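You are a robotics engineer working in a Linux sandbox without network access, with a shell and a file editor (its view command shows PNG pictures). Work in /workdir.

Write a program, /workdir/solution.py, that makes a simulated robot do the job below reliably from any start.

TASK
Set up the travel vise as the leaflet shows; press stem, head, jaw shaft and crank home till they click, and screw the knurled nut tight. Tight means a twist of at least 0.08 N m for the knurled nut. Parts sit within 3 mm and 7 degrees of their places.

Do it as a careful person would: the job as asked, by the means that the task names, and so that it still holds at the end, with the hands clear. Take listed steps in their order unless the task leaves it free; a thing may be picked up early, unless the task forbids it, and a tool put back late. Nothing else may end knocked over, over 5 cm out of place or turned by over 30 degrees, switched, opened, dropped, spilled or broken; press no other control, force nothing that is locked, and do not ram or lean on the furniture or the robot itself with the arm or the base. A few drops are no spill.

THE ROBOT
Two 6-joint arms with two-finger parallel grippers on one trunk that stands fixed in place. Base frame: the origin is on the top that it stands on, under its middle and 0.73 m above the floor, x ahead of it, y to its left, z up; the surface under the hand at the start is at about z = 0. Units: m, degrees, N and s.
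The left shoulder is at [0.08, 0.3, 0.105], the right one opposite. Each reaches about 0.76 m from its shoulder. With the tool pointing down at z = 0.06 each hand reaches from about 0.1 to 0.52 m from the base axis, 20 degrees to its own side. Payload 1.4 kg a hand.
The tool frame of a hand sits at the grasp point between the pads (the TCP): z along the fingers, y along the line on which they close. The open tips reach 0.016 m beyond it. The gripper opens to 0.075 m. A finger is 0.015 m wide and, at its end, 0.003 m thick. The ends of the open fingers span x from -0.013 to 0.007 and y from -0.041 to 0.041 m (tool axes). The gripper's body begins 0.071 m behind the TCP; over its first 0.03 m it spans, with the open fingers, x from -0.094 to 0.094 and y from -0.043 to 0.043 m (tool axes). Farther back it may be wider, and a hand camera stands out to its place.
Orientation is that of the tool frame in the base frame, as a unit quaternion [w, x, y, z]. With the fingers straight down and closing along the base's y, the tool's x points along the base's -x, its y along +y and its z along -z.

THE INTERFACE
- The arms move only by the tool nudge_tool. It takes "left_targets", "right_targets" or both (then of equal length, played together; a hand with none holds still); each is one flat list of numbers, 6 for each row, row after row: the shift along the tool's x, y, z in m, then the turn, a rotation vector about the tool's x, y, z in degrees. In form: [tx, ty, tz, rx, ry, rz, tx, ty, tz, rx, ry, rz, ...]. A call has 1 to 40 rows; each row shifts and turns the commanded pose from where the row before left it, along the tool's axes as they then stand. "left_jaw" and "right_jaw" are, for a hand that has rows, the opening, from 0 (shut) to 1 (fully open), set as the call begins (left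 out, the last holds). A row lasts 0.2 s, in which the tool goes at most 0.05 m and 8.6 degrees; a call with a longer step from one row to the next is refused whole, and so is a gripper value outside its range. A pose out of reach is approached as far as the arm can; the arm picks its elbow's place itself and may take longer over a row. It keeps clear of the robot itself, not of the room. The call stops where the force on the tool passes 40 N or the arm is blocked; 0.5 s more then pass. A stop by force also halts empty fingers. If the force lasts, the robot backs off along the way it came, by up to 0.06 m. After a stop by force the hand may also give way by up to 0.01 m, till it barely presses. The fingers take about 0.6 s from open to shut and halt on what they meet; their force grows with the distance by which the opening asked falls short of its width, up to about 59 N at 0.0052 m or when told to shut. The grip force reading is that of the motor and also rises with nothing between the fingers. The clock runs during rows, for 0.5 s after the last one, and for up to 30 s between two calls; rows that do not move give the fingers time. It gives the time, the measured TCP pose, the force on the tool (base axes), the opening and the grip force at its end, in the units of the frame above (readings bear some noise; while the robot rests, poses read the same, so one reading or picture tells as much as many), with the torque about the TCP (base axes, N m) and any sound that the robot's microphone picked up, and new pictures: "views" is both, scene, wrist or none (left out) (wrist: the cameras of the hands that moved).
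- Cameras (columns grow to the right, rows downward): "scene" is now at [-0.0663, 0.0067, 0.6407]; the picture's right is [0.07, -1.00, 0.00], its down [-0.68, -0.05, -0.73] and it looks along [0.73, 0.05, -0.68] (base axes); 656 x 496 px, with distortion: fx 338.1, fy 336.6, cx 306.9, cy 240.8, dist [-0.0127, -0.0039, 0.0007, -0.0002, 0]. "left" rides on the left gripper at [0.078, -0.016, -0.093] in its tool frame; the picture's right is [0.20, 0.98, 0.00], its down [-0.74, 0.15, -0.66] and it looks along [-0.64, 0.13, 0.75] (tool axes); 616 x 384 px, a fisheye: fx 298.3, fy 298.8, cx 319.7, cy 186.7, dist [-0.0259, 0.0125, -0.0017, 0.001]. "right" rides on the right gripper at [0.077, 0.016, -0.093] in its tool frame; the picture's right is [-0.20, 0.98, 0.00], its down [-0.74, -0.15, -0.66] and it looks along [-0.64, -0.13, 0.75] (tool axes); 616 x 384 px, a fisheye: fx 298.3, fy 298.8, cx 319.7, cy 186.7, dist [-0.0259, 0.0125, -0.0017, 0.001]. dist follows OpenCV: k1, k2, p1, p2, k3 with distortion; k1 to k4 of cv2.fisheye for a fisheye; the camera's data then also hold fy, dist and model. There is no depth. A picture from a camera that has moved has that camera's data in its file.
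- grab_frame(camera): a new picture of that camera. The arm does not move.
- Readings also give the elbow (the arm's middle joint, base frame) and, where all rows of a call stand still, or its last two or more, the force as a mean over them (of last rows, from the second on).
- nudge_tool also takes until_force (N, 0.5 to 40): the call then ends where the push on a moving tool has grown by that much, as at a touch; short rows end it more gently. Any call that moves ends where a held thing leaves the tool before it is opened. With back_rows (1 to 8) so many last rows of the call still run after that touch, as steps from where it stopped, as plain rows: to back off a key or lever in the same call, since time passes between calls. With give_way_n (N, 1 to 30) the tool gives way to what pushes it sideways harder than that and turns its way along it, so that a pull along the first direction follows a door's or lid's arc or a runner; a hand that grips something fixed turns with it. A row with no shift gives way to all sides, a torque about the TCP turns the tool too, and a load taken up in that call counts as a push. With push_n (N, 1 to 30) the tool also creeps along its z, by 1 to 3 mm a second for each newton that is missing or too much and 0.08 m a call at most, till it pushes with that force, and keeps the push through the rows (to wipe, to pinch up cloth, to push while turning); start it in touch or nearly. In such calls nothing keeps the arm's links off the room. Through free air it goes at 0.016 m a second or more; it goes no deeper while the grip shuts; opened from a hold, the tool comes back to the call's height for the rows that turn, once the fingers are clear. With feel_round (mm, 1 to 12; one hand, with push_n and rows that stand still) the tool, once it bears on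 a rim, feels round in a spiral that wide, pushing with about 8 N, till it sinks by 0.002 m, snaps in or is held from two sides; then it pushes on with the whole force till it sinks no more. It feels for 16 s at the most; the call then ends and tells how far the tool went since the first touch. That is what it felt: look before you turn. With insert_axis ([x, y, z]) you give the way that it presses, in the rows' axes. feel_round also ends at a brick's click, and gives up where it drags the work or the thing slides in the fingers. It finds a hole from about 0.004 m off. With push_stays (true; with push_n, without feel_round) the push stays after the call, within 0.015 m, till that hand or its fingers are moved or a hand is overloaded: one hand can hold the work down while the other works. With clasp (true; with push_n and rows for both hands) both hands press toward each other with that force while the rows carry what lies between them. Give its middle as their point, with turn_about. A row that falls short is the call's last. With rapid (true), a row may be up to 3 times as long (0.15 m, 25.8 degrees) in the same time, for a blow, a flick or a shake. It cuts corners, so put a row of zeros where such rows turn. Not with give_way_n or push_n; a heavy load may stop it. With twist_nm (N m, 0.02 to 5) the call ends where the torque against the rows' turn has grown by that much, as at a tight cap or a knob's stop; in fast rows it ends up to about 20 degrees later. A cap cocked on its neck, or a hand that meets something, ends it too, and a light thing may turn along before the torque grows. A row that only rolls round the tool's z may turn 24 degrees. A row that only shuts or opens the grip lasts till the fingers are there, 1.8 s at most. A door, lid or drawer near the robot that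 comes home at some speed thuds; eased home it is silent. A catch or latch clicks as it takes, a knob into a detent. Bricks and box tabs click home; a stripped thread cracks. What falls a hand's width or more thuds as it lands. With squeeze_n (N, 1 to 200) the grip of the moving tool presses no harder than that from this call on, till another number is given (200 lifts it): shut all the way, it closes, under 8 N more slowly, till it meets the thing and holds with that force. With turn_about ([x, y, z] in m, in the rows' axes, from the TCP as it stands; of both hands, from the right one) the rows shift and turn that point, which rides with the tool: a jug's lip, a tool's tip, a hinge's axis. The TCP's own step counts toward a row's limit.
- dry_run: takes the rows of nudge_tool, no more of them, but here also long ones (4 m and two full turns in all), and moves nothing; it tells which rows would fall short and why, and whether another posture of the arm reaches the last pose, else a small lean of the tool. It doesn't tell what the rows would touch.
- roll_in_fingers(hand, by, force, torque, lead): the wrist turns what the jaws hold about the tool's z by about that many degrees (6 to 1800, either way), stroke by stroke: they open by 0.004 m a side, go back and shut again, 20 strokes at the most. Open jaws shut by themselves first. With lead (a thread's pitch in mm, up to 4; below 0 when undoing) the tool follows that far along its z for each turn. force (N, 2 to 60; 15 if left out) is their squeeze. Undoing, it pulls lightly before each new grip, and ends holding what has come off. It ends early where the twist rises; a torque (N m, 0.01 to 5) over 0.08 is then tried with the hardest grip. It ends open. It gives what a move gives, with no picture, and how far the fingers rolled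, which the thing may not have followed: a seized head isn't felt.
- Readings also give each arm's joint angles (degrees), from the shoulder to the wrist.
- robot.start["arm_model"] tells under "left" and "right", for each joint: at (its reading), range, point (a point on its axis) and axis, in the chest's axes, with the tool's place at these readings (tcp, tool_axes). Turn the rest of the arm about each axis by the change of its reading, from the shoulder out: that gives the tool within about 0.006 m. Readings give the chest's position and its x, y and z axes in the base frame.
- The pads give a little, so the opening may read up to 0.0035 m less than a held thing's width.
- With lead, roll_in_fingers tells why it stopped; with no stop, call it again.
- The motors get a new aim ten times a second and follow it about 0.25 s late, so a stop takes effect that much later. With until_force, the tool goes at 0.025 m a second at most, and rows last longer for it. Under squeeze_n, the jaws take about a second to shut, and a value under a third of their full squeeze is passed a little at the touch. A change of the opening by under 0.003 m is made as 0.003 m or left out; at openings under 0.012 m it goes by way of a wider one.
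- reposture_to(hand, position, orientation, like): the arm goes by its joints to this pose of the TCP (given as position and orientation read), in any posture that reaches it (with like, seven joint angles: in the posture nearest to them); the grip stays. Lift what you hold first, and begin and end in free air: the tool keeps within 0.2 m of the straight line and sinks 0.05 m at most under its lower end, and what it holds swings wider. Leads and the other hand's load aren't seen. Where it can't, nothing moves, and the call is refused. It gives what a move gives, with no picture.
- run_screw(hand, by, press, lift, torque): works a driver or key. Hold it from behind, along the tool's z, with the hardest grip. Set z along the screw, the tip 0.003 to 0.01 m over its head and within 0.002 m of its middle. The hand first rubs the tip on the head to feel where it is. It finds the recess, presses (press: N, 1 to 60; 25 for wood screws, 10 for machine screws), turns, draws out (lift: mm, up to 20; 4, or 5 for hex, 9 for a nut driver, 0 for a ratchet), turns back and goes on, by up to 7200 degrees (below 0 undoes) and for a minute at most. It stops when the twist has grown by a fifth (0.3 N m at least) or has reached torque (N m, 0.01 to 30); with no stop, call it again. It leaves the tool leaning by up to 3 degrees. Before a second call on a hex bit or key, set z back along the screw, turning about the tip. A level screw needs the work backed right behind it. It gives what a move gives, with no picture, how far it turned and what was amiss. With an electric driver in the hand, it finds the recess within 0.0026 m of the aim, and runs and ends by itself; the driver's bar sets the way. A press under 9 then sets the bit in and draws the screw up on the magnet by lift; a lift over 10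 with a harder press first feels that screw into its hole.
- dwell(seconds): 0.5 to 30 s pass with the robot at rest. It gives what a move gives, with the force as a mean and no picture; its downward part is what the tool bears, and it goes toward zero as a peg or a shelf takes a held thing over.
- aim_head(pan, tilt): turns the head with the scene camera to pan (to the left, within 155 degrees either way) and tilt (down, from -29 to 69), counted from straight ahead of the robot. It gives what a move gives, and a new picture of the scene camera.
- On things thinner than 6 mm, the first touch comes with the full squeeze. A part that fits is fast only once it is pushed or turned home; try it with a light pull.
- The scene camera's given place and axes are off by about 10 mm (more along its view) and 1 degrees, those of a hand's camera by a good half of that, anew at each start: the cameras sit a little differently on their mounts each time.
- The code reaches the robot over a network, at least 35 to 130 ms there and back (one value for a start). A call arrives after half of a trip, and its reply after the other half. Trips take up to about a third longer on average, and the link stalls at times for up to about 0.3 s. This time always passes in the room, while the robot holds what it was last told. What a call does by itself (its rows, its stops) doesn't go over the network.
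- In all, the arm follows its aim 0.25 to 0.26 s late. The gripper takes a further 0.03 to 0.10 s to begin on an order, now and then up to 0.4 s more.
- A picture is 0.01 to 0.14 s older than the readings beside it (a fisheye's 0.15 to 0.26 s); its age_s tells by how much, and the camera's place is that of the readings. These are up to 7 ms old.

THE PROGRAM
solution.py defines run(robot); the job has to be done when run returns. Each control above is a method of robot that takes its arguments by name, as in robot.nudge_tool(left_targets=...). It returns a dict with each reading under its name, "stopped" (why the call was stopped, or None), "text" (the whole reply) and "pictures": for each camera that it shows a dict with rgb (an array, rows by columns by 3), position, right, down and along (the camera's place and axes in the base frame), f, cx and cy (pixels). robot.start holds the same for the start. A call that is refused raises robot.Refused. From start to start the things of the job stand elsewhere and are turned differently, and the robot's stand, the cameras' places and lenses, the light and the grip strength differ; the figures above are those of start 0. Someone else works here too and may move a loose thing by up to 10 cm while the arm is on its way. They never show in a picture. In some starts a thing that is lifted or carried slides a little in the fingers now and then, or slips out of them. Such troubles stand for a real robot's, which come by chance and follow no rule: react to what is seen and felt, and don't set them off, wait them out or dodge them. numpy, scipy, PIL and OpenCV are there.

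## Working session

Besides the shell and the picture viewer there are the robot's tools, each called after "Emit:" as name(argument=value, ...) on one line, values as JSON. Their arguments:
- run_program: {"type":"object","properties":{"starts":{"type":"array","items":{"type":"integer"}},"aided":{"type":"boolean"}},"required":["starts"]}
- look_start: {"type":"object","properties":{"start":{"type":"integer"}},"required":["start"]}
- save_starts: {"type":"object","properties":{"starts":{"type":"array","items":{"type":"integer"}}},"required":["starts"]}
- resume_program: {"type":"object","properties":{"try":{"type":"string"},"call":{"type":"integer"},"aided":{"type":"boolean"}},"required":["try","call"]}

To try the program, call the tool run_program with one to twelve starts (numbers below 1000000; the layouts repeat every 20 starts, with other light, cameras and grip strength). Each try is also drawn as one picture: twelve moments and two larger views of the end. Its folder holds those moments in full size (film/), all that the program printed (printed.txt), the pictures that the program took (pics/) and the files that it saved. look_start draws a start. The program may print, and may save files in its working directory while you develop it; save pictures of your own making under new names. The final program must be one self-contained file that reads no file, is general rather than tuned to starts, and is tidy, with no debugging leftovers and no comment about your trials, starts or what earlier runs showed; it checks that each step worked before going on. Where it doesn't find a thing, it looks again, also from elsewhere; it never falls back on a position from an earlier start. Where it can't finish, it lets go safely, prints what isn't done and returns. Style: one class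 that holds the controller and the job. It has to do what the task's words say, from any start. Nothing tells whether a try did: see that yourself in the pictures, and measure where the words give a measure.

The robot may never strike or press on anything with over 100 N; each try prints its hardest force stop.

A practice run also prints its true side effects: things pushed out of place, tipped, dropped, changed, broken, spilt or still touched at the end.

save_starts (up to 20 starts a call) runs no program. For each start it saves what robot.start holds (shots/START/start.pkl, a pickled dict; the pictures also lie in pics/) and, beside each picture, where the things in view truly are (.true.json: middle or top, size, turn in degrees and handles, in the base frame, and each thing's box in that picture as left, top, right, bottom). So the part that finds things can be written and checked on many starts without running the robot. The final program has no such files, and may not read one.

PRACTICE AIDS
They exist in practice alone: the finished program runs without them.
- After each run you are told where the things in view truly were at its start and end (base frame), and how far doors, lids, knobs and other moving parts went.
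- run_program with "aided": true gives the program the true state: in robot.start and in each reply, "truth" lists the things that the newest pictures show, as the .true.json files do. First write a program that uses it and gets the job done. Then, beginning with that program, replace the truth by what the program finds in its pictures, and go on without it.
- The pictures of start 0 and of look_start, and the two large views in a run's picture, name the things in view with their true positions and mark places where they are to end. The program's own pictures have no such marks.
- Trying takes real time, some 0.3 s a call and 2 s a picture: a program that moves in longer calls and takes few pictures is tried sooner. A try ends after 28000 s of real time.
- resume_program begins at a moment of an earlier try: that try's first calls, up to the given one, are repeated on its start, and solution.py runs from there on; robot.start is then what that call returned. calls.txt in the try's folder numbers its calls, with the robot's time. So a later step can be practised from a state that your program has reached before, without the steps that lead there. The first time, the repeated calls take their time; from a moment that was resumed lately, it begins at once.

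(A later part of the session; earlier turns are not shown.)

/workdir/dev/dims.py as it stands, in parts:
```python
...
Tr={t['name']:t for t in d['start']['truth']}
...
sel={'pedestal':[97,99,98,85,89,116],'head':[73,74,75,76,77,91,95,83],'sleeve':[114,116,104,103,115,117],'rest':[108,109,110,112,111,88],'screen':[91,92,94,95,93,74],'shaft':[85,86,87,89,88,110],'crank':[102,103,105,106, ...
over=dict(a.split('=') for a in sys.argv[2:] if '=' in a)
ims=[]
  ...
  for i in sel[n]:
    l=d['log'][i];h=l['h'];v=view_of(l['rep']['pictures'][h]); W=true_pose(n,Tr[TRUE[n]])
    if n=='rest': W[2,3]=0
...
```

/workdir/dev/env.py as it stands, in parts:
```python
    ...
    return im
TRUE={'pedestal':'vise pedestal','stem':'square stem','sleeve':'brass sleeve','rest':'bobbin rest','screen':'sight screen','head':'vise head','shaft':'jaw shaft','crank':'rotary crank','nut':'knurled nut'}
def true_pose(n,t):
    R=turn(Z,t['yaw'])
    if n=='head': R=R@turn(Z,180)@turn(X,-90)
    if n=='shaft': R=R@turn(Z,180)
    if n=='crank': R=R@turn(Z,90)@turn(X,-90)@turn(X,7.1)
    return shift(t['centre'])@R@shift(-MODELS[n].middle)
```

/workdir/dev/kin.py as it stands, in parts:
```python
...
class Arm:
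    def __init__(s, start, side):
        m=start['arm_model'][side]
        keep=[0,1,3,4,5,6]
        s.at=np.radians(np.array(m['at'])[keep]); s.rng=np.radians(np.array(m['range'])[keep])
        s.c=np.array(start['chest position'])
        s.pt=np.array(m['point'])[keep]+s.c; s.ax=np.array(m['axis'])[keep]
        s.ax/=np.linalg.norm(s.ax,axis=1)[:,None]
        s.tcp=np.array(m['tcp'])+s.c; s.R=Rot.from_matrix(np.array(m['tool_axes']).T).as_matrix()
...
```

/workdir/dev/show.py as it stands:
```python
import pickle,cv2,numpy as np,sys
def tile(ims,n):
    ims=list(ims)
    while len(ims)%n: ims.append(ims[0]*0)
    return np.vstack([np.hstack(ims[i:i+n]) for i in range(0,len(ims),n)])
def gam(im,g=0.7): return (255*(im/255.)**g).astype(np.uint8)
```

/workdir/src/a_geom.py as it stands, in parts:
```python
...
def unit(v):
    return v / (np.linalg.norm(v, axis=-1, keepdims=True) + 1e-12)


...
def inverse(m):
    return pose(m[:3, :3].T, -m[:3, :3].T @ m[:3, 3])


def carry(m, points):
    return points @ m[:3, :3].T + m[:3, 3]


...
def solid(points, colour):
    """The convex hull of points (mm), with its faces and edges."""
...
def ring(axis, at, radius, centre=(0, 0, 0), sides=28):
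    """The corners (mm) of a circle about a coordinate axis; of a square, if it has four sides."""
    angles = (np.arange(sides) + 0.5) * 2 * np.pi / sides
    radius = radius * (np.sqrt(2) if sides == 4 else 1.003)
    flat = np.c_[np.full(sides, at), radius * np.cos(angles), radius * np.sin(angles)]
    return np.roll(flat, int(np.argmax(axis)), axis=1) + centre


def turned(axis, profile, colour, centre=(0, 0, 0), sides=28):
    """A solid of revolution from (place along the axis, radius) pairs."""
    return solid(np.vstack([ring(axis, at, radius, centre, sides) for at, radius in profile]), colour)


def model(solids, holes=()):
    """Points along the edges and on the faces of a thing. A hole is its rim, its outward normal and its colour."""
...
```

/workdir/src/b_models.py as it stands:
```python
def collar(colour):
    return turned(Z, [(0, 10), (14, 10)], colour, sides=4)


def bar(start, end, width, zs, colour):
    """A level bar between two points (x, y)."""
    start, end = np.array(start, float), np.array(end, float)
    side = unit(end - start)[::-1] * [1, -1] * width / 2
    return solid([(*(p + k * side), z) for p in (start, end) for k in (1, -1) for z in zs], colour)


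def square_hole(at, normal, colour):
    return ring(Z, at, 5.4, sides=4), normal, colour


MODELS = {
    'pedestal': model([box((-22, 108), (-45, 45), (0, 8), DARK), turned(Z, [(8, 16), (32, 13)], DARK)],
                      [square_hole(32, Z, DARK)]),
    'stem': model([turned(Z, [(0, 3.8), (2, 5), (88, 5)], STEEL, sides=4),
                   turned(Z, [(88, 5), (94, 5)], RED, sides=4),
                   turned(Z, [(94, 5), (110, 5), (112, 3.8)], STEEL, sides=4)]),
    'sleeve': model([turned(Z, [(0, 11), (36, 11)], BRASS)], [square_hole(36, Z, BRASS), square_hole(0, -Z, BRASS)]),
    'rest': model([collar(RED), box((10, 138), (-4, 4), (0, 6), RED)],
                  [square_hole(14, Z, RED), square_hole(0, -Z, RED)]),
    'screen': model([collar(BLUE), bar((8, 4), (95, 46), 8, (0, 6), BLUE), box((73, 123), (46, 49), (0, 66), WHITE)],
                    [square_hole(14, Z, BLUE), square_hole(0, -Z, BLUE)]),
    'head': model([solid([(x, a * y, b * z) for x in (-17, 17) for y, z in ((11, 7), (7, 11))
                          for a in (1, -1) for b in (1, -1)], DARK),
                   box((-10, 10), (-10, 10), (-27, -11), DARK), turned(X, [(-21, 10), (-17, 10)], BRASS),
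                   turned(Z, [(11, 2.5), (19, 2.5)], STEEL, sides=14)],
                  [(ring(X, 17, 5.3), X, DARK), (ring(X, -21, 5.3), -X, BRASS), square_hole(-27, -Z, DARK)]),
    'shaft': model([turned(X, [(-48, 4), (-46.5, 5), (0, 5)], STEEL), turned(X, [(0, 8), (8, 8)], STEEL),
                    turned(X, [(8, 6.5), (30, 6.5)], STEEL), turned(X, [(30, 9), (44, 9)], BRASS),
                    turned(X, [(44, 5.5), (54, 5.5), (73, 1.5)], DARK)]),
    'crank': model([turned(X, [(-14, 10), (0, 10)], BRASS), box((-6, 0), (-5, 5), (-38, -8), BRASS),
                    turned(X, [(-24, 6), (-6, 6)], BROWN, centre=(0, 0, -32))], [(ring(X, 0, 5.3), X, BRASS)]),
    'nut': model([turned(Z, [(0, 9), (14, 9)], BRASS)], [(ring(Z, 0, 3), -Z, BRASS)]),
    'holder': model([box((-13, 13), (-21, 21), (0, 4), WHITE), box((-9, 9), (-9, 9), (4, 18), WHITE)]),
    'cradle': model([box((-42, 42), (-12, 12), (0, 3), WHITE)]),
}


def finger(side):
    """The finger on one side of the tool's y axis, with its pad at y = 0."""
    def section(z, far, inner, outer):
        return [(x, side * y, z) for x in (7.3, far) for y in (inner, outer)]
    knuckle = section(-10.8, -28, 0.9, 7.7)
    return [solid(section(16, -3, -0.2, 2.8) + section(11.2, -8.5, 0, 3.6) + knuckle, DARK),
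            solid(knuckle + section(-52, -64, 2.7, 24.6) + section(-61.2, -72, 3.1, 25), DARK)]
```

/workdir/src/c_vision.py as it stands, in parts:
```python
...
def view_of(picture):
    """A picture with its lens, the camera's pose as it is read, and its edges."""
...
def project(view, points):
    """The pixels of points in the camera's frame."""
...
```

View /workdir/v/a.png

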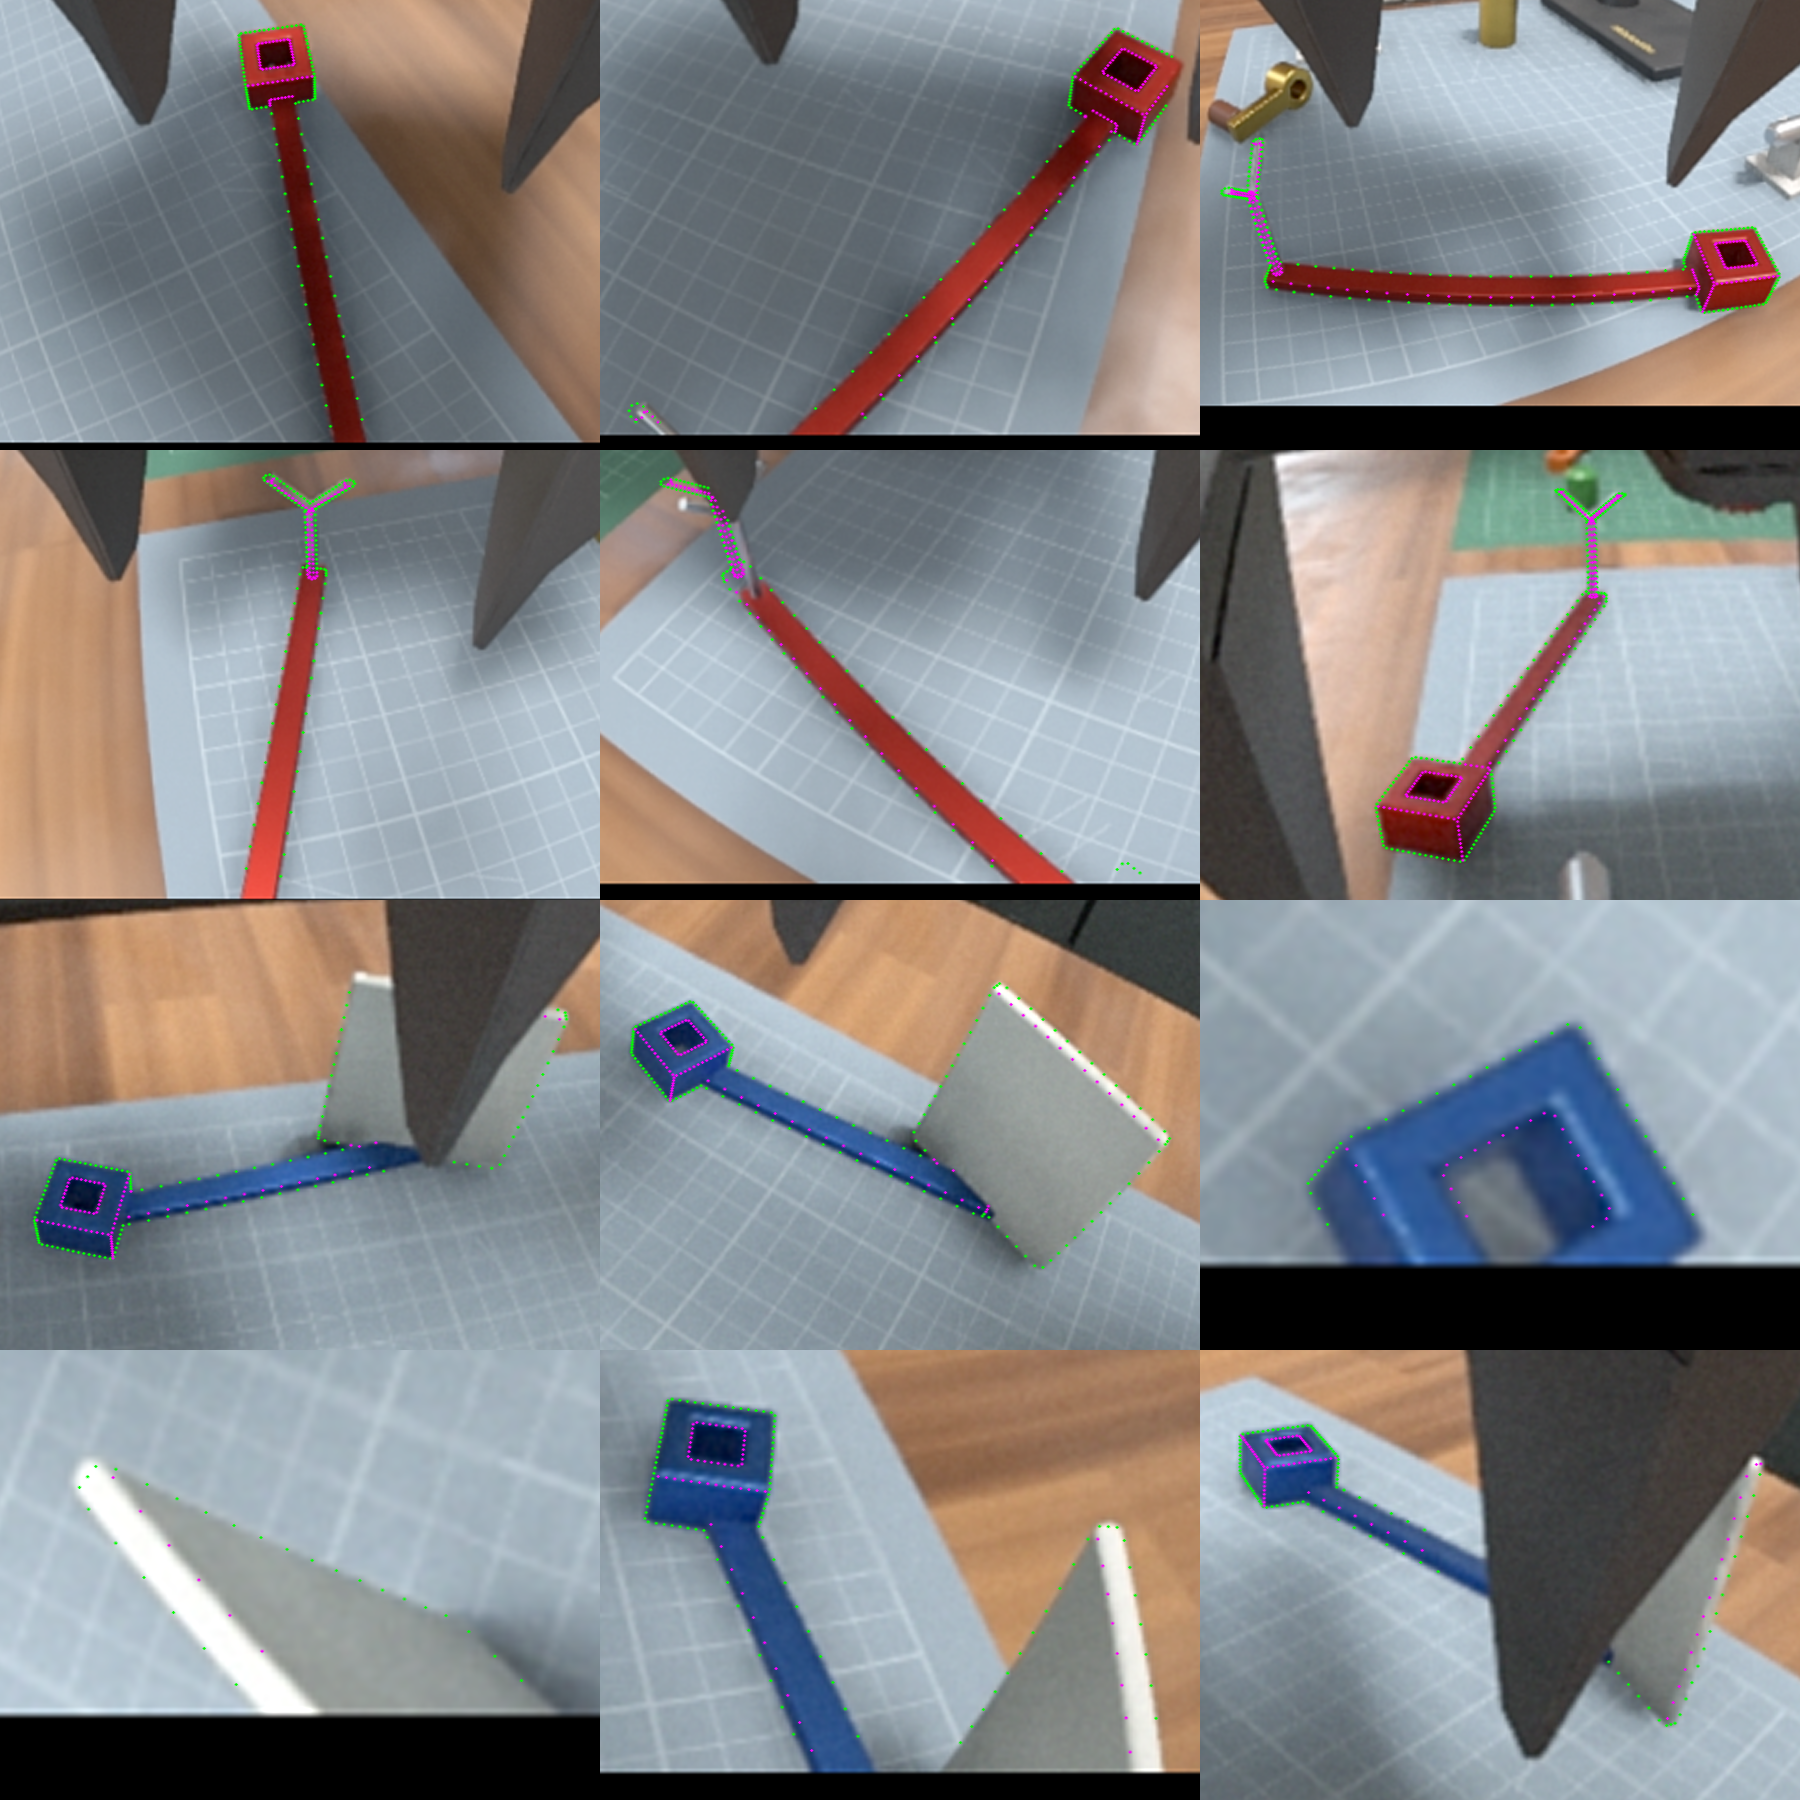

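```bash
cd /workdir/dev; python3 - <<'E'
from env import *
for r in ['003_start0','004_start0','005_start0','002_start1']:
    try:
        d=pickle.load(open(f'/workdir/runs/{r}/log.pkl','rb'))
    except Exception as e: print(r,e); continue
    print(r,len(d['log']))
    out=[]
    for i,l in enumerate(d['log']):
        p=l['rep'].get('pictures',{})
        for k,v in p.items():
            c=np.array([0.644,-0.02,0.133])-v['position']
            if unit(c)@v['along']>0.9: out.append((i,k,round(np.linalg.norm(c),2)))
    print(out)
E
ls ../pics | head; ls ../runs/004_start0
```

```text
003_start0 [Errno 2] No such file or directory: '/workdir/runs/003_start0/log.pkl'
004_start0 125
[(110, 'left', np.float64(0.5)), (120, 'left', np.float64(0.36))]
005_start0 [Errno 2] No such file or directory: '/workdir/runs/005_start0/log.pkl'
002_start1 [Errno 2] No such file or directory: '/workdir/runs/002_start1/log.pkl'
calls.txt
film
film.png
log.pkl
pics
printed.txt
solution.py
```

```bash
cd /workdir; ls runs/003_start0/pics runs/002_start1/pics runs/005_start7/pics | head -80; cat runs/003_start0/solution.py | head -60
```

```text
runs/002_start1/pics:
000_left.json
000_left.png
000_right.json
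000_right.png
000_scene.json
000_scene.png

runs/003_start0/pics:
000_left.json
000_left.png
000_right.json
000_right.png
000_scene.json
000_scene.png
002_right.json
002_right.png
003_right.json
003_right.png
004_right.json
004_right.png
006_right.json
006_right.png
007_right.json
007_right.png

runs/005_start7/pics:
000_left.json
000_left.png
000_right.json
000_right.png
000_scene.json
000_scene.png
004_left.json
004_left.png
005_left.json
005_left.png
006_left.json
006_left.png
008_left.json
008_left.png
009_left.json
009_left.png
015_right.json
015_right.png
016_right.json
016_right.png
017_right.json
017_right.png
019_right.json
019_right.png
020_right.json
020_right.png
import numpy as np, os, sys, time, pickle
from scipy.spatial.transform import Rotation as Rot
D=np.diag([-1.,1,-1])
def Rz(a): return Rot.from_euler('z',a,degrees=True).as_matrix()
def Ry(a): return Rot.from_euler('y',a,degrees=True).as_matrix()
def q2R(q): return Rot.from_quat([q[1],q[2],q[3],q[0]]).as_matrix()
class C:
    def __init__(s,robot):
        s.r=robot; s.last=robot.start
        s.cmd={h:(np.array(s.last[h+'_position']),q2R(s.last[h+'_orientation'])) for h in('left','right')}
    def pose(s,h): return np.array(s.last[h+'_position']),q2R(s.last[h+'_orientation'])
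    def move(s,h,p,R,v=0.03,views='none',**kw):
        p0,R0=s.cmd[h]; p=np.array(p,float)
        rv=Rot.from_matrix(R0.T@R).as_rotvec()
        n=int(max(1,np.ceil(np.linalg.norm(p-p0)/v),np.ceil(np.degrees(np.linalg.norm(rv))/8)))
        rows=[]
        for i in range(n):
            Ri=R0@Rot.from_rotvec(rv*i/n).as_matrix()
            rows+=list(Ri.T@(p-p0)/n)+list(np.degrees(rv)/n)
        rows+=[0]*12
        s.last=s.r.nudge_tool(**{h+'_targets':[float(x) for x in rows]},views=views,**kw)
        s.cmd[h]=(p,R)
        pm,Rm=s.pose(h)
        print(h,'err',np.round((pm-p)*1000,1),np.round(np.degrees(Rot.from_matrix(Rm@R.T).as_rotvec()),1),s.last['stopped'],s.last[h+'_force'],s.last['t'])
def run(robot):
    print(os.getcwd(),os.listdir('.'),os.path.exists('/workdir/dev/kin.py'),os.cpu_count(),sys.version)
    print([a for a in dir(robot) if not a.startswith('_')])
    print(robot.start.get('truth'))
    c=C(robot)
    t=time.time()
    c.move('right',[0.36,-0.25,0.2],D)
    print(c.last['text'])
    for p,pitch in [([0.47,-0.1,0.2],55),([0.5,-0.08,0.17],50),([0.5,0.0,0.17],50),([0.5,-0.1,0.1],45),([0.5,-0.02,0.1],45)]:
        c.move('right',p,Rz(8)@Ry(-pitch)@D,views='wrist')
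    print(c.last['text'])
    print(time.time()-t)
    open('x.txt','w').write('hi')
```

```bash
cd /workdir/dev; python3 - <<'E'
from env import *
ims=[cv2.resize(cv2.imread(f'/workdir/runs/003_start0/pics/{n}_right.png')[::-1,::-1],None,fx=1.5,fy=1.5,interpolation=cv2.INTER_CUBIC) for n in('003','004','006','007')]
cv2.imwrite('/workdir/v/a.png',tile(ims,2))
E
```

```text
(no output)
```

View /workdir/v/a.png

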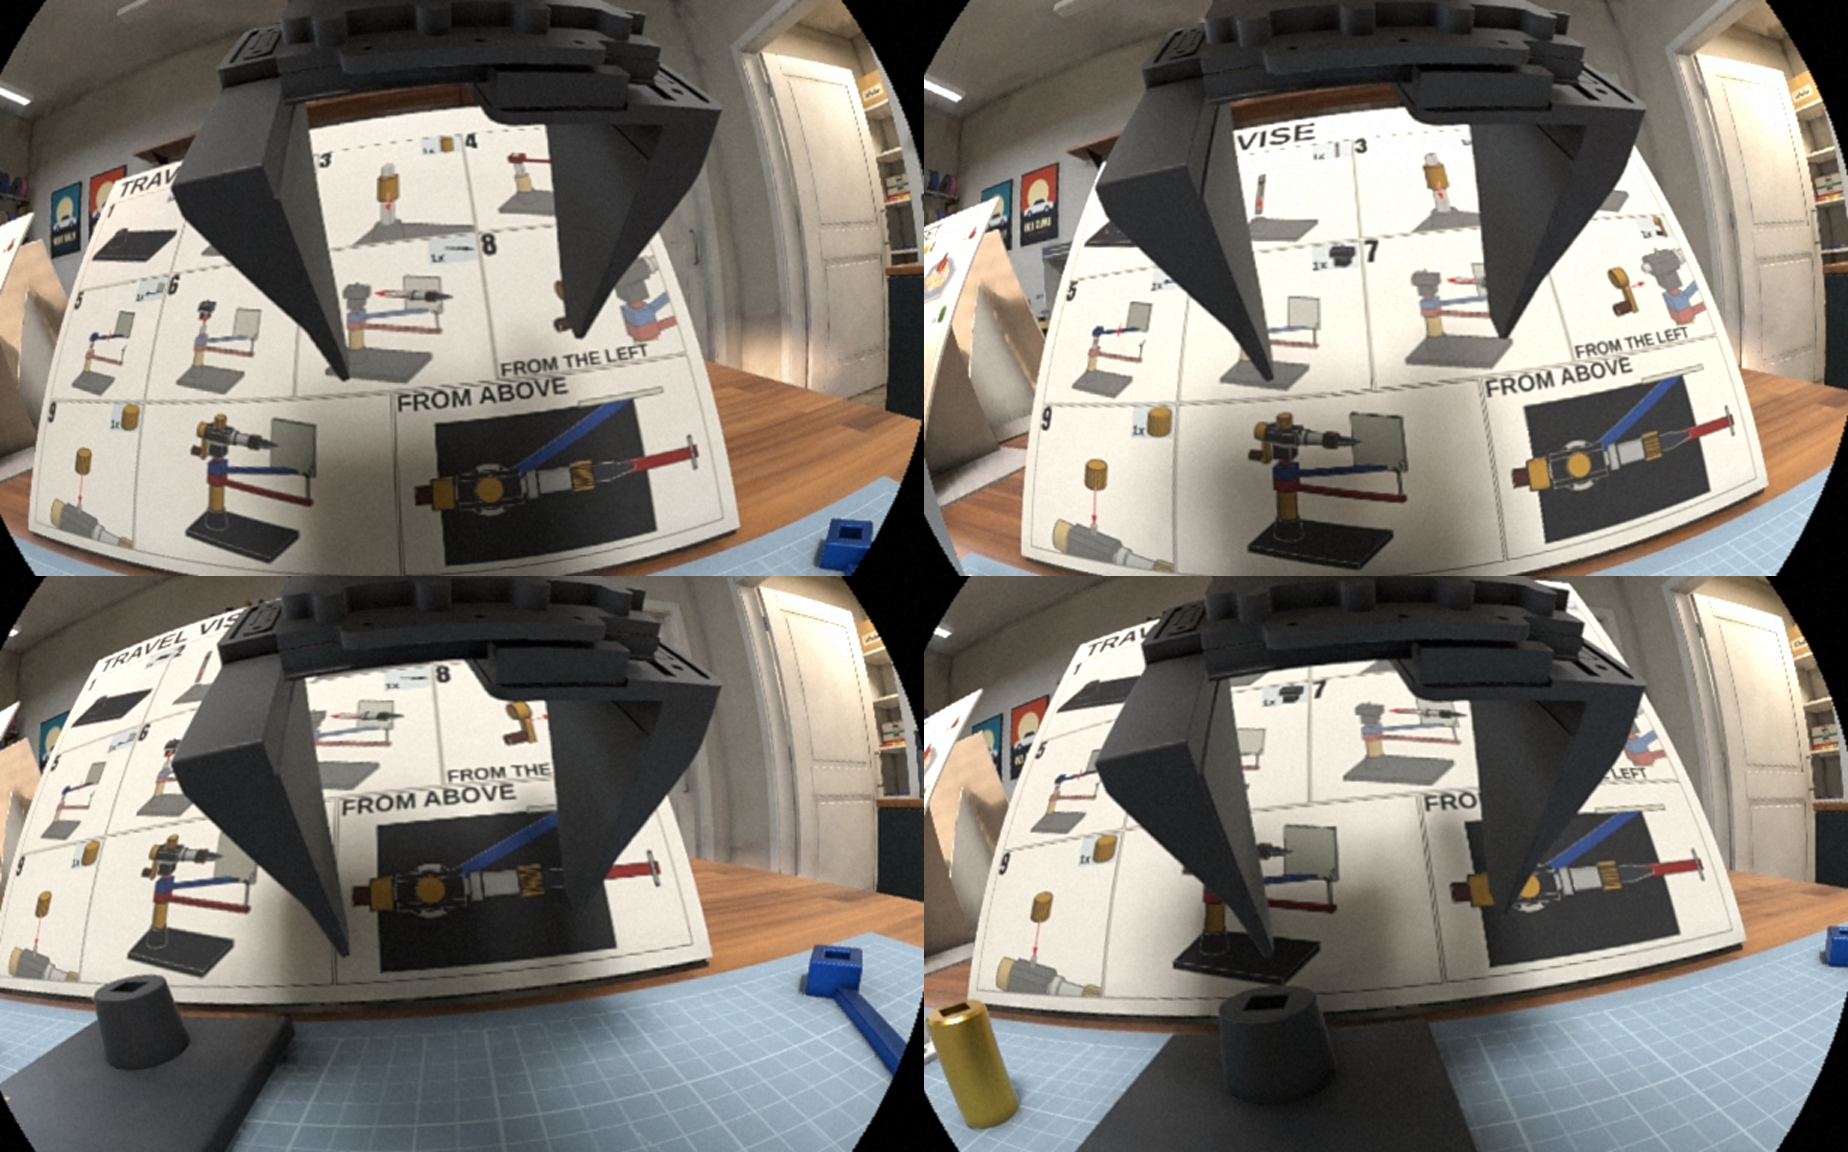

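```bash
cd /workdir/dev; python3 - <<'E'
from env import *
np.set_printoptions(precision=4)
for s in (0,7):
    st=pickle.load(open(f'/workdir/shots/{s}/start.pkl','rb'))
    m=st['arm_model']['right']
    for k,v in m.items(): print(k,np.array(v).tolist())
    print(st['right_joint angles'],st['right_position'],st['chest position'],st['chest axes'])
ims=[]
for s in range(20):
    T={}
    for c in('scene','left','right'):
        for t in json.load(open(f'/workdir/shots/{s}/pics/000_{c}.true.json'))['things']: T[(t['name'],tuple(t['centre']))]=t
    im=np.full((270,440,3),255,np.uint8)
    f=lambda p:(int((0.5-p[1])*400),int((0.675-p[0])*400))
    for y in(.3,-.3): cv2.circle(im,f((.06,y)),18,(0,0,0),1); cv2.circle(im,f((.06,y)),120,(200,200,200),1)
    inv={v:k for k,v in TRUE.items()}
    for t in T.values():
        if t['name'] in inv:
            n=inv[t['name']]; W=true_pose(n,t)
            for so in MODELS[n].solids:
                h=cv2.convexHull(np.array([f(p) for p in carry(W,so.corners)]))
                cv2.fillConvexPoly(im,h,[(60,60,60),(0,180,220),(0,0,220),(220,80,0),(160,160,160),(180,200,180),(30,60,120)][so.colour] if not(n=='pedestal' and so is MODELS[n].solids[1]) else (0,255,0))
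        else: cv2.circle(im,f(t['centre']),int(max(t['size'][:2])*200),(200,0,200),1)
    cv2.putText(im,str(s),(5,260),0,.7,(0,0,0),2); cv2.rectangle(im,(0,0),(439,269),(0,0,0),1)
    ims.append(im)
cv2.imwrite('/workdir/v/a.png',tile(ims,4))
E
```

```text
at [0.38, 25.92, 0.0, 73.63, 81.88, 89.77, 0.43]
range [[-148.0, 173.0], [-88.0, 118.0], [0.0, 0.0], [2.0, 175.0], [-88.0, 88.0], [2.0, 178.0], [-118.0, 118.0]]
point [[0.06, -0.3, -0.0409], [0.08, -0.2998, 0.0], [0.08, -0.2998, 0.0], [0.1954, -0.2991, 0.2375], [0.4469, -0.2974, 0.256], [0.4846, -0.2972, 0.1811], [0.4442, -0.2973, 0.1467]]
axis [[0.0, 0.0, 1.0], [-0.0065, 1.0, 0.0], [0.0, 0.0, 0.0], [-0.0065, 1.0, 0.0], [-0.0065, 1.0, 0.0], [-0.9997, -0.0065, 0.025], [-0.025, 0.0039, -0.9997]]
slides [False, False, False, False, False, False, False]
tcp [0.3969, -0.2968, 0.0169]
tool_axes [[-0.9997, 0.0009, 0.025], [0.001, 1.0, 0.0038], [-0.025, 0.0039, -0.9997]]
[0.4, 25.9, 0.0, 73.6, 81.9, 89.8, 0.4] [0.3969, -0.297, 0.122] [-0.0, 0.0, 0.1051] [[1.0, 0.0, 0.0], [0.0, 1.0, 0.0], [0.0, 0.0, 1.0]]
at [0.43, 25.85, 0.0, 73.61, 81.81, 89.78, 0.42]
range [[-148.0, 173.0], [-88.0, 118.0], [0.0, 0.0], [2.0, 175.0], [-88.0, 88.0], [2.0, 178.0], [-118.0, 118.0]]
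point [[0.06, -0.3, -0.0409], [0.08, -0.2998, 0.0], [0.08, -0.2998, 0.0], [0.1951, -0.299, 0.2376], [0.4466, -0.297, 0.2565], [0.4845, -0.2968, 0.1817], [0.4442, -0.297, 0.1473]]
axis [[0.0, 0.0, 1.0], [-0.0076, 1.0, 0.0], [0.0, 0.0, 0.0], [-0.0076, 1.0, 0.0], [-0.0076, 1.0, 0.0], [-0.9997, -0.0076, 0.0221], [-0.0221, 0.0037, -0.9997]]
slides [False, False, False, False, False, False, False]
tcp [0.3973, -0.2965, 0.0173]
tool_axes [[-0.9998, -0.0003, 0.0221], [-0.0002, 1.0, 0.0037], [-0.0221, 0.0037, -0.9997]]
[0.4, 25.9, 0.0, 73.6, 81.8, 89.8, 0.4] [0.3973, -0.2966, 0.1224] [0.0001, -0.0001, 0.1051] [[1.0, 0.0, 0.0], [0.0, 1.0, 0.0], [0.0, 0.0, 1.0]]
```

View /workdir/v/a.png

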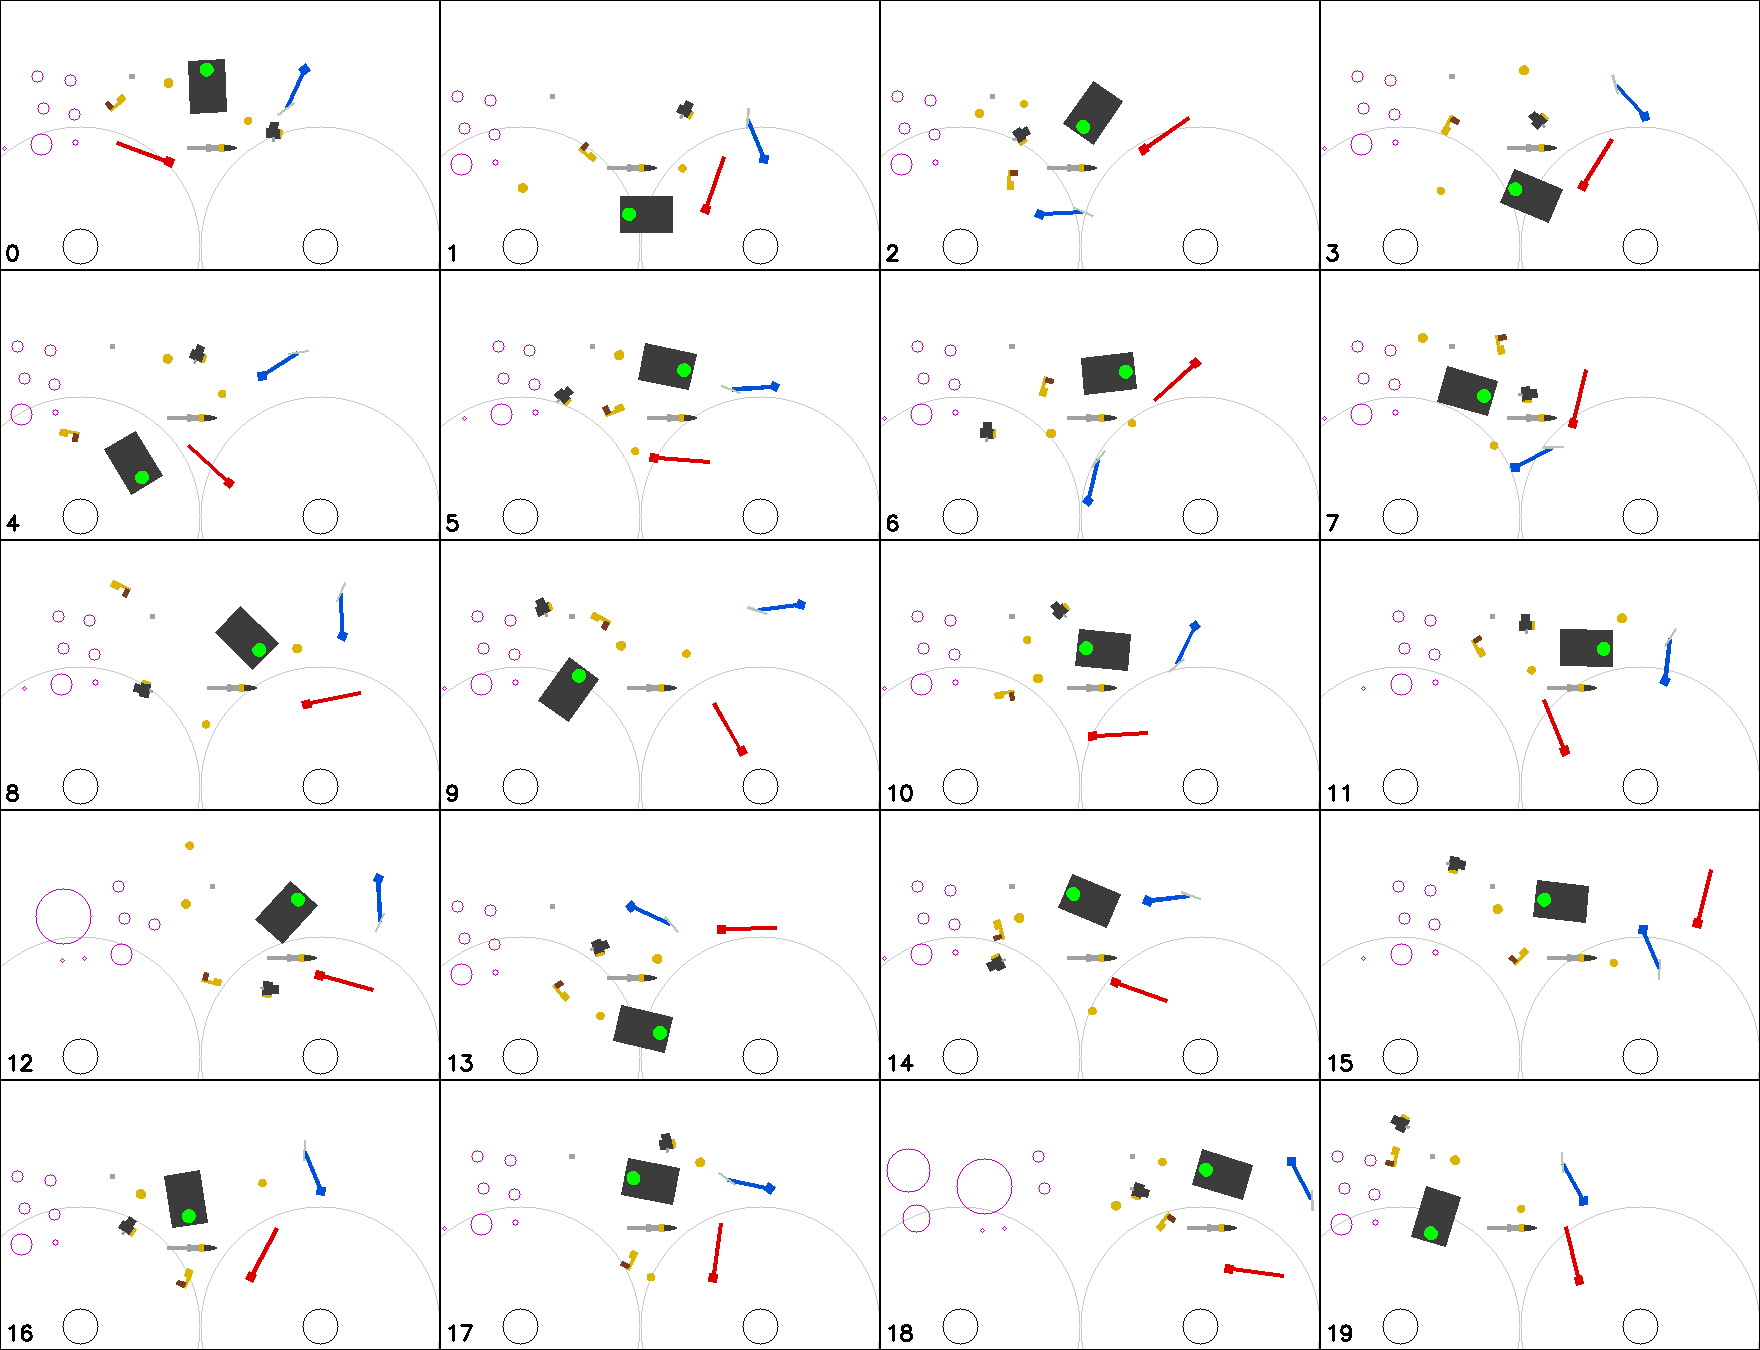

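```bash
cd /workdir/dev; python3 - <<'E'
from env import *
d=pickle.load(open('/workdir/runs/004_start0/log.pkl','rb'))
names={}
for l in [d['start']]+[x['rep'] for x in d['log']]:
    for t in l.get('truth',[]) or []: names.setdefault(t['name'],t)
for k,t in names.items():
    if k not in TRUE.values(): print(t)
p=d['log'][120]['rep']['pictures']['left']; print({k:v for k,v in p.items() if k!='rgb'})
G={i:M for i,M,_ in pickle.load(open('/workdir/v/grid004.pkl','rb'))}
ims=[]
for i,c in [(121,[.485,.17,.01]),(120,[.485,.17,.01]),(122,[.485,.17,.01]),(86,[.305,-.02,.01]),(87,[.305,-.02,.01]),(89,[.305,-.02,.01])]:
    l=d['log'][i];v=view_of(l['rep']['pictures'][l['h']])
    u=project(v,carry(inverse(G[i]),np.array([c])))[0]
    z=6 if i>100 else 2.6
    A=np.c_[-np.eye(2)*z,np.array([300,225])+u*z]
    ims.append(cv2.warpAffine(gam(v.rgb[...,::-1],1.2),A,(600,450),flags=cv2.INTER_CUBIC))
cv2.imwrite('/workdir/v/a.png',tile(ims,3))
E
```

```text
{'name': 'sun gear', 'centre': [0.39, 0.315, 0.021], 'size': [0.034, 0.034, 0.041], 'yaw': -80.0, 'tilt': 0, 'foot_top_z': [0.0, 0.041]}
{'name': 'crank knob', 'centre': [0.318, 0.312, 0.01], 'size': [0.015, 0.015, 0.02], 'yaw': -90.0, 'tilt': 0, 'foot_top_z': [0.0, 0.02]}
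{'name': 'planet gear', 'centre': [0.475, 0.325, 0.006], 'size': [0.034, 0.034, 0.012], 'yaw': -67.0, 'tilt': 0, 'foot_top_z': [0.0, 0.012]}
{'name': 'crank arm', 'centre': [0.314, 0.397, 0.009], 'size': [0.056, 0.02, 0.018], 'yaw': -102.0, 'tilt': 0, 'foot_top_z': [0.0, 0.018]}
{'name': 'pin cap', 'centre': [0.303, 0.49, 0.006], 'size': [0.014, 0.014, 0.012], 'yaw': -90.0, 'tilt': 0, 'foot_top_z': [0.0, 0.012]}
{'name': 'travel vise leaflet', 'centre': [0.644, -0.02, 0.133], 'size': [0.42, 0.193, 0.265], 'yaw': -90.0, 'tilt': 0, 'foot_top_z': [0.0, 0.265]}
{'name': 'carton leaflet', 'centre': [0.851, -0.01, 0.133], 'size': [0.42, 0.193, 0.265], 'yaw': 90.0, 'tilt': 0, 'foot_top_z': [0.0, 0.265]}
{'position': array([0.43, 0.26, 0.2 ]), 'right': array([ 0.83,  0.55, -0.08]), 'down': array([ 0.29, -0.3 ,  0.91]), 'along': array([ 0.48, -0.78, -0.41]), 'f': 298.3, 'cx': 319.7, 'cy': 186.7, 'fy': 298.8, 'dist': array([-0.03,  0.01, -0.  ,  0.  ]), 'model': 'fisheye', 'age_s': 0.191}
```

View /workdir/v/a.png

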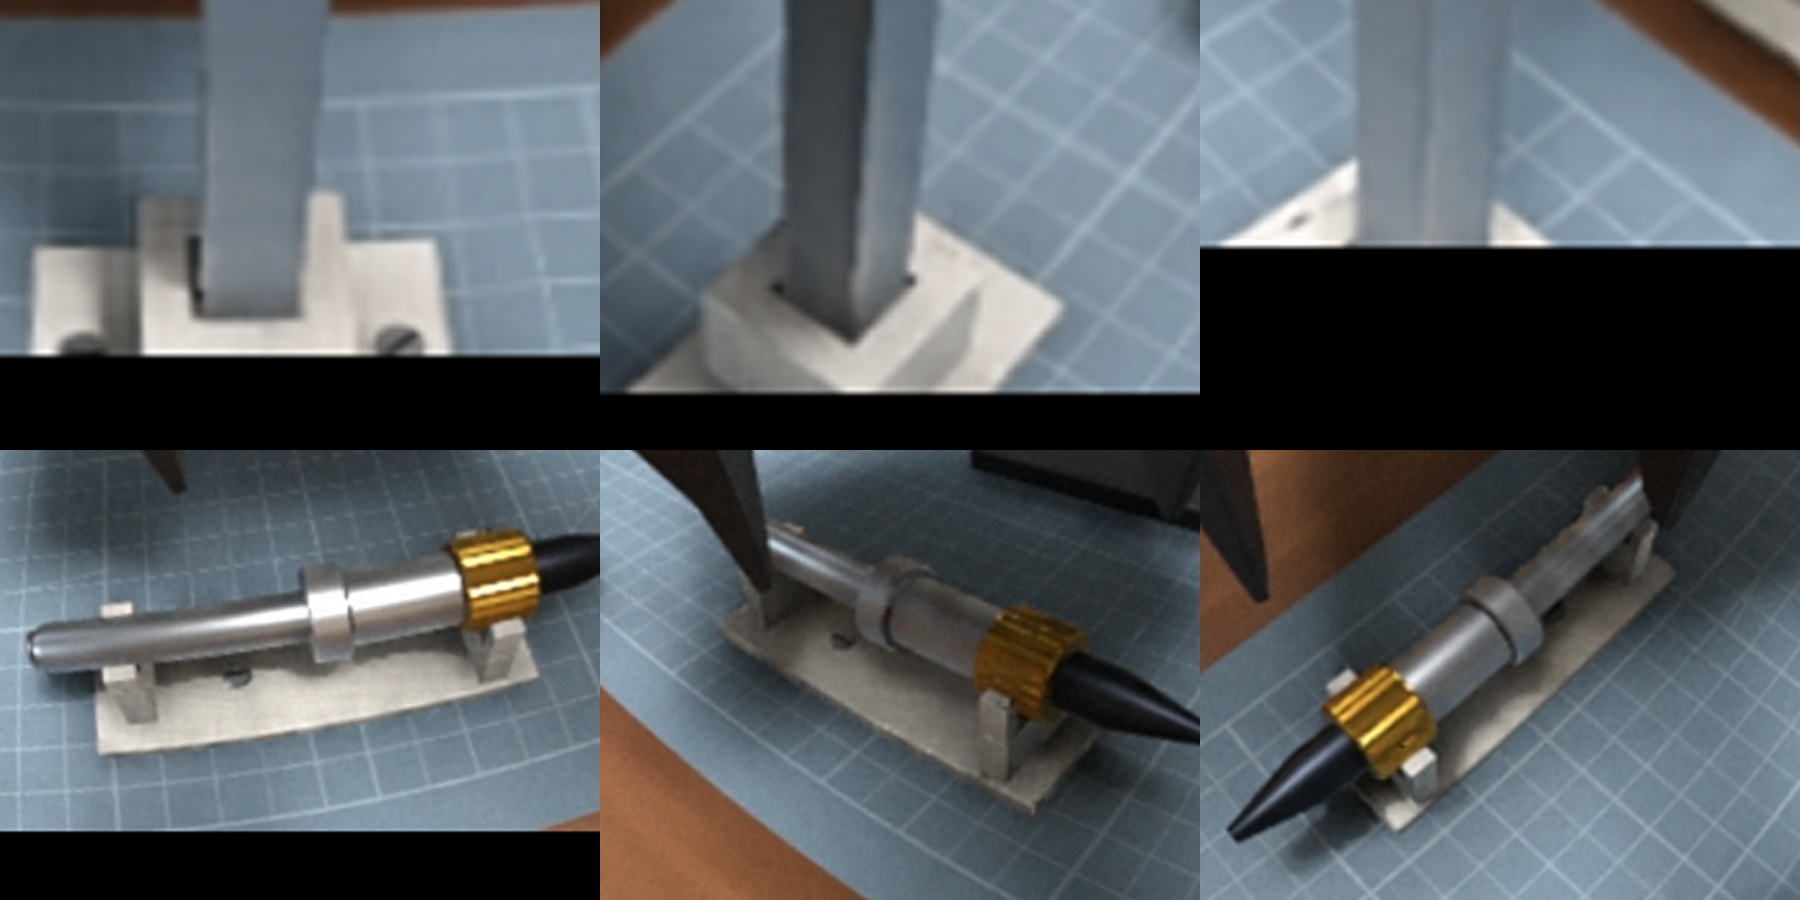

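```bash
cd /workdir/dev; python3 - <<'E'
s=open('../src/b_models.py').read()
a=s.index("def collar");b=s.index("def finger")
new='''def collar(colour):
    return turned(Z, [(0, 11), (13, 11)], colour, sides=4)


def bar(start, end, colour):
    """The arm of a collar between two points (x, y)."""
    start, end = np.array(start, float), np.array(end, float)
    side = unit(end - start)[::-1] * [4, -4]
    return solid([(*(p + k * side), z) for p in (start, end) for k in (1, -1) for z in (0, 4)], colour)


def wire(start, end):
    return solid(np.vstack([ring(Z, p[2], 1.5, (p[0], p[1], 0), 6) for p in (start, end)]), STEEL)


def square_hole(at, normal, colour):
    return ring(Z, at, 5.3, sides=4), normal, colour


MODELS = {
    'pedestal': model([box((-30, 100), (-45, 45), (0, 8.5), DARK), turned(Z, [(8.5, 15.3), (32, 13)], DARK)],
                      [square_hole(32, Z, DARK)]),
    'stem': model([turned(Z, [(0, 3.8), (2, 5), (86, 5)], STEEL, sides=4),
                   turned(Z, [(86, 5), (94, 5)], RED, sides=4),
                   turned(Z, [(94, 5), (110, 5), (112, 3.8)], STEEL, sides=4)]),
    'sleeve': model([turned(Z, [(0, 10.1), (0.9, 11), (35.1, 11), (36, 10.1)], BRASS)],
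                    [square_hole(36, Z, BRASS), square_hole(0, -Z, BRASS)]),
    'rest': model([collar(RED), bar((11, 0), (138, 0), RED), wire((135, 0, 4), (135, 0, 33.5)),
                   wire((135, 0, 33.5), (135, 11, 44)), wire((135, 0, 33.5), (135, -11, 44))],
                  [square_hole(13, Z, RED), square_hole(0, -Z, RED)]),
    'screen': model([collar(BLUE), bar((8, 4.1), (95, 46.2), BLUE), box((62, 122), (44.5, 48.1), (0, 65.2), WHITE)],
                    [square_hole(13, Z, BLUE), square_hole(0, -Z, BLUE)]),
    'head': model([solid([(x, a * y, b * z) for x in (-19, 19) for y, z in ((11, 6.7), (6.7, 10.3))
                          for a in (1, -1) for b in (1, -1)], DARK),
                   box((-10.9, 10.9), (-10.9, 10.9), (-27.8, -10.3), DARK), turned(X, [(-22, 9.7), (-19, 9.7)], BRASS),
                   turned(Z, [(10.3, 2.5), (17.6, 2.5)], STEEL, sides=14)],
                  [(ring(X, 19, 5.1), X, DARK), (ring(X, -22, 5.1), -X, BRASS), square_hole(-27.8, -Z, DARK)]),
    'shaft': model([turned(X, [(-51.3, 3.8), (-48.5, 4.9), (0, 4.9)], STEEL), turned(X, [(0, 9), (6.8, 9)], STEEL),
                    turned(X, [(6.8, 7), (27.8, 7)], STEEL), turned(X, [(27.8, 9), (41.5, 9)], BRASS),
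                    turned(X, [(41.5, 5.6), (54, 5), (69.7, 1.5)], DARK)]),
    'crank': model([turned(X, [(-13.8, 10), (0, 10)], BRASS), box((-5.8, 0), (-5, 5), (-37.8, -8), BRASS),
                    turned(X, [(-23.8, 6), (-5.8, 6)], BROWN, centre=(0, 0, -32))], [(ring(X, 0, 5), X, BRASS)]),
    'nut': model([turned(Z, [(0, 9), (13.7, 9)], BRASS)], [(ring(Z, 0, 3), -Z, BRASS)]),
    'holder': model([box((-13, 13), (-21, 21), (0, 4), WHITE), box((-9, 9), (-9, 9), (4, 18), WHITE)]),
    'cradle': model([box((-42, 42), (-12, 12), (0, 3), WHITE)]),
}


'''
open('../src/b_models.py','w').write(s[:a]+new+s[b:])
s=open('dims.py').read()
s=s.replace("}\nd=pickle","""'holder':(dict(a=21,b=14,t=3,c=10,H=18),lambda p:model([turned(Z,[(p.H-4,5),(86,5)],STEEL,sides=4)]+MODELS['stem'].solids[1:]+[box((-p.a,p.a),(-p.b,p.b),(-4,p.t-4),WHITE),box((-p.c,p.c),(-p.c,p.c),(p.t-4,p.H-4),WHITE)])),
'cradle':(dict(x0=46,x1=43,b=15,t=3,p0=38,p1=35,w=2.5,y0=9,y1=13,H=0),lambda p:model(MODELS['shaft'].solids+[box((-p.x0,p.x1),(-p.b,p.b),(-24,p.t-24),WHITE),box((-p.p0-p.w,-p.p0+p.w),(-p.y0,p.y0),(p.t-24,p.H),WHITE),box((p.p1-p.w,p.p1+p.w),(-p.y1,p.y1),(p.t-24,p.H),WHITE)])),
}
d=pickle""")
s=s.replace("over=dict","sel['holder']=[120,121,105,116,102,103,104,117];sel['cradle']=sel['shaft'];AL=dict(holder='stem',cradle='shaft')\nover=dict")
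s=s.replace("W=true_pose(n,Tr[TRUE[n]])","W=true_pose(AL.get(n,n),Tr[TRUE[AL.get(n,n)]])")
open('dims.py','w').write(s)
E
python3 dims.py 450 holder cradle
```

```text
holder {'a': 23.2, 'b': 15.8, 't': 1.5, 'c': 11.2, 'H': 16.9} [0.64, 0.57, 0.33, 0.6, 0.54, 0.27, 0.11, 0.6]
   z/tilt [[0.0, 0.0, 57.3, 4.0], [-0.0, -0.0, 57.3, 4.0]]
cradle {'x0': 45.0, 'x1': 43.5, 'b': 14.0, 't': 3.8, 'p0': 35.0, 'p1': 34.8, 'w': 2.9, 'y0': 8.2, 'y1': 12.4, 'H': 0.6} [0.66, 0.57, 0.46, 0.33, 0.7, 0.52]
   z/tilt [[0.0, 0.0, 57.3, 23.9], [0.0, 0.0, 57.3, 23.9]]
```

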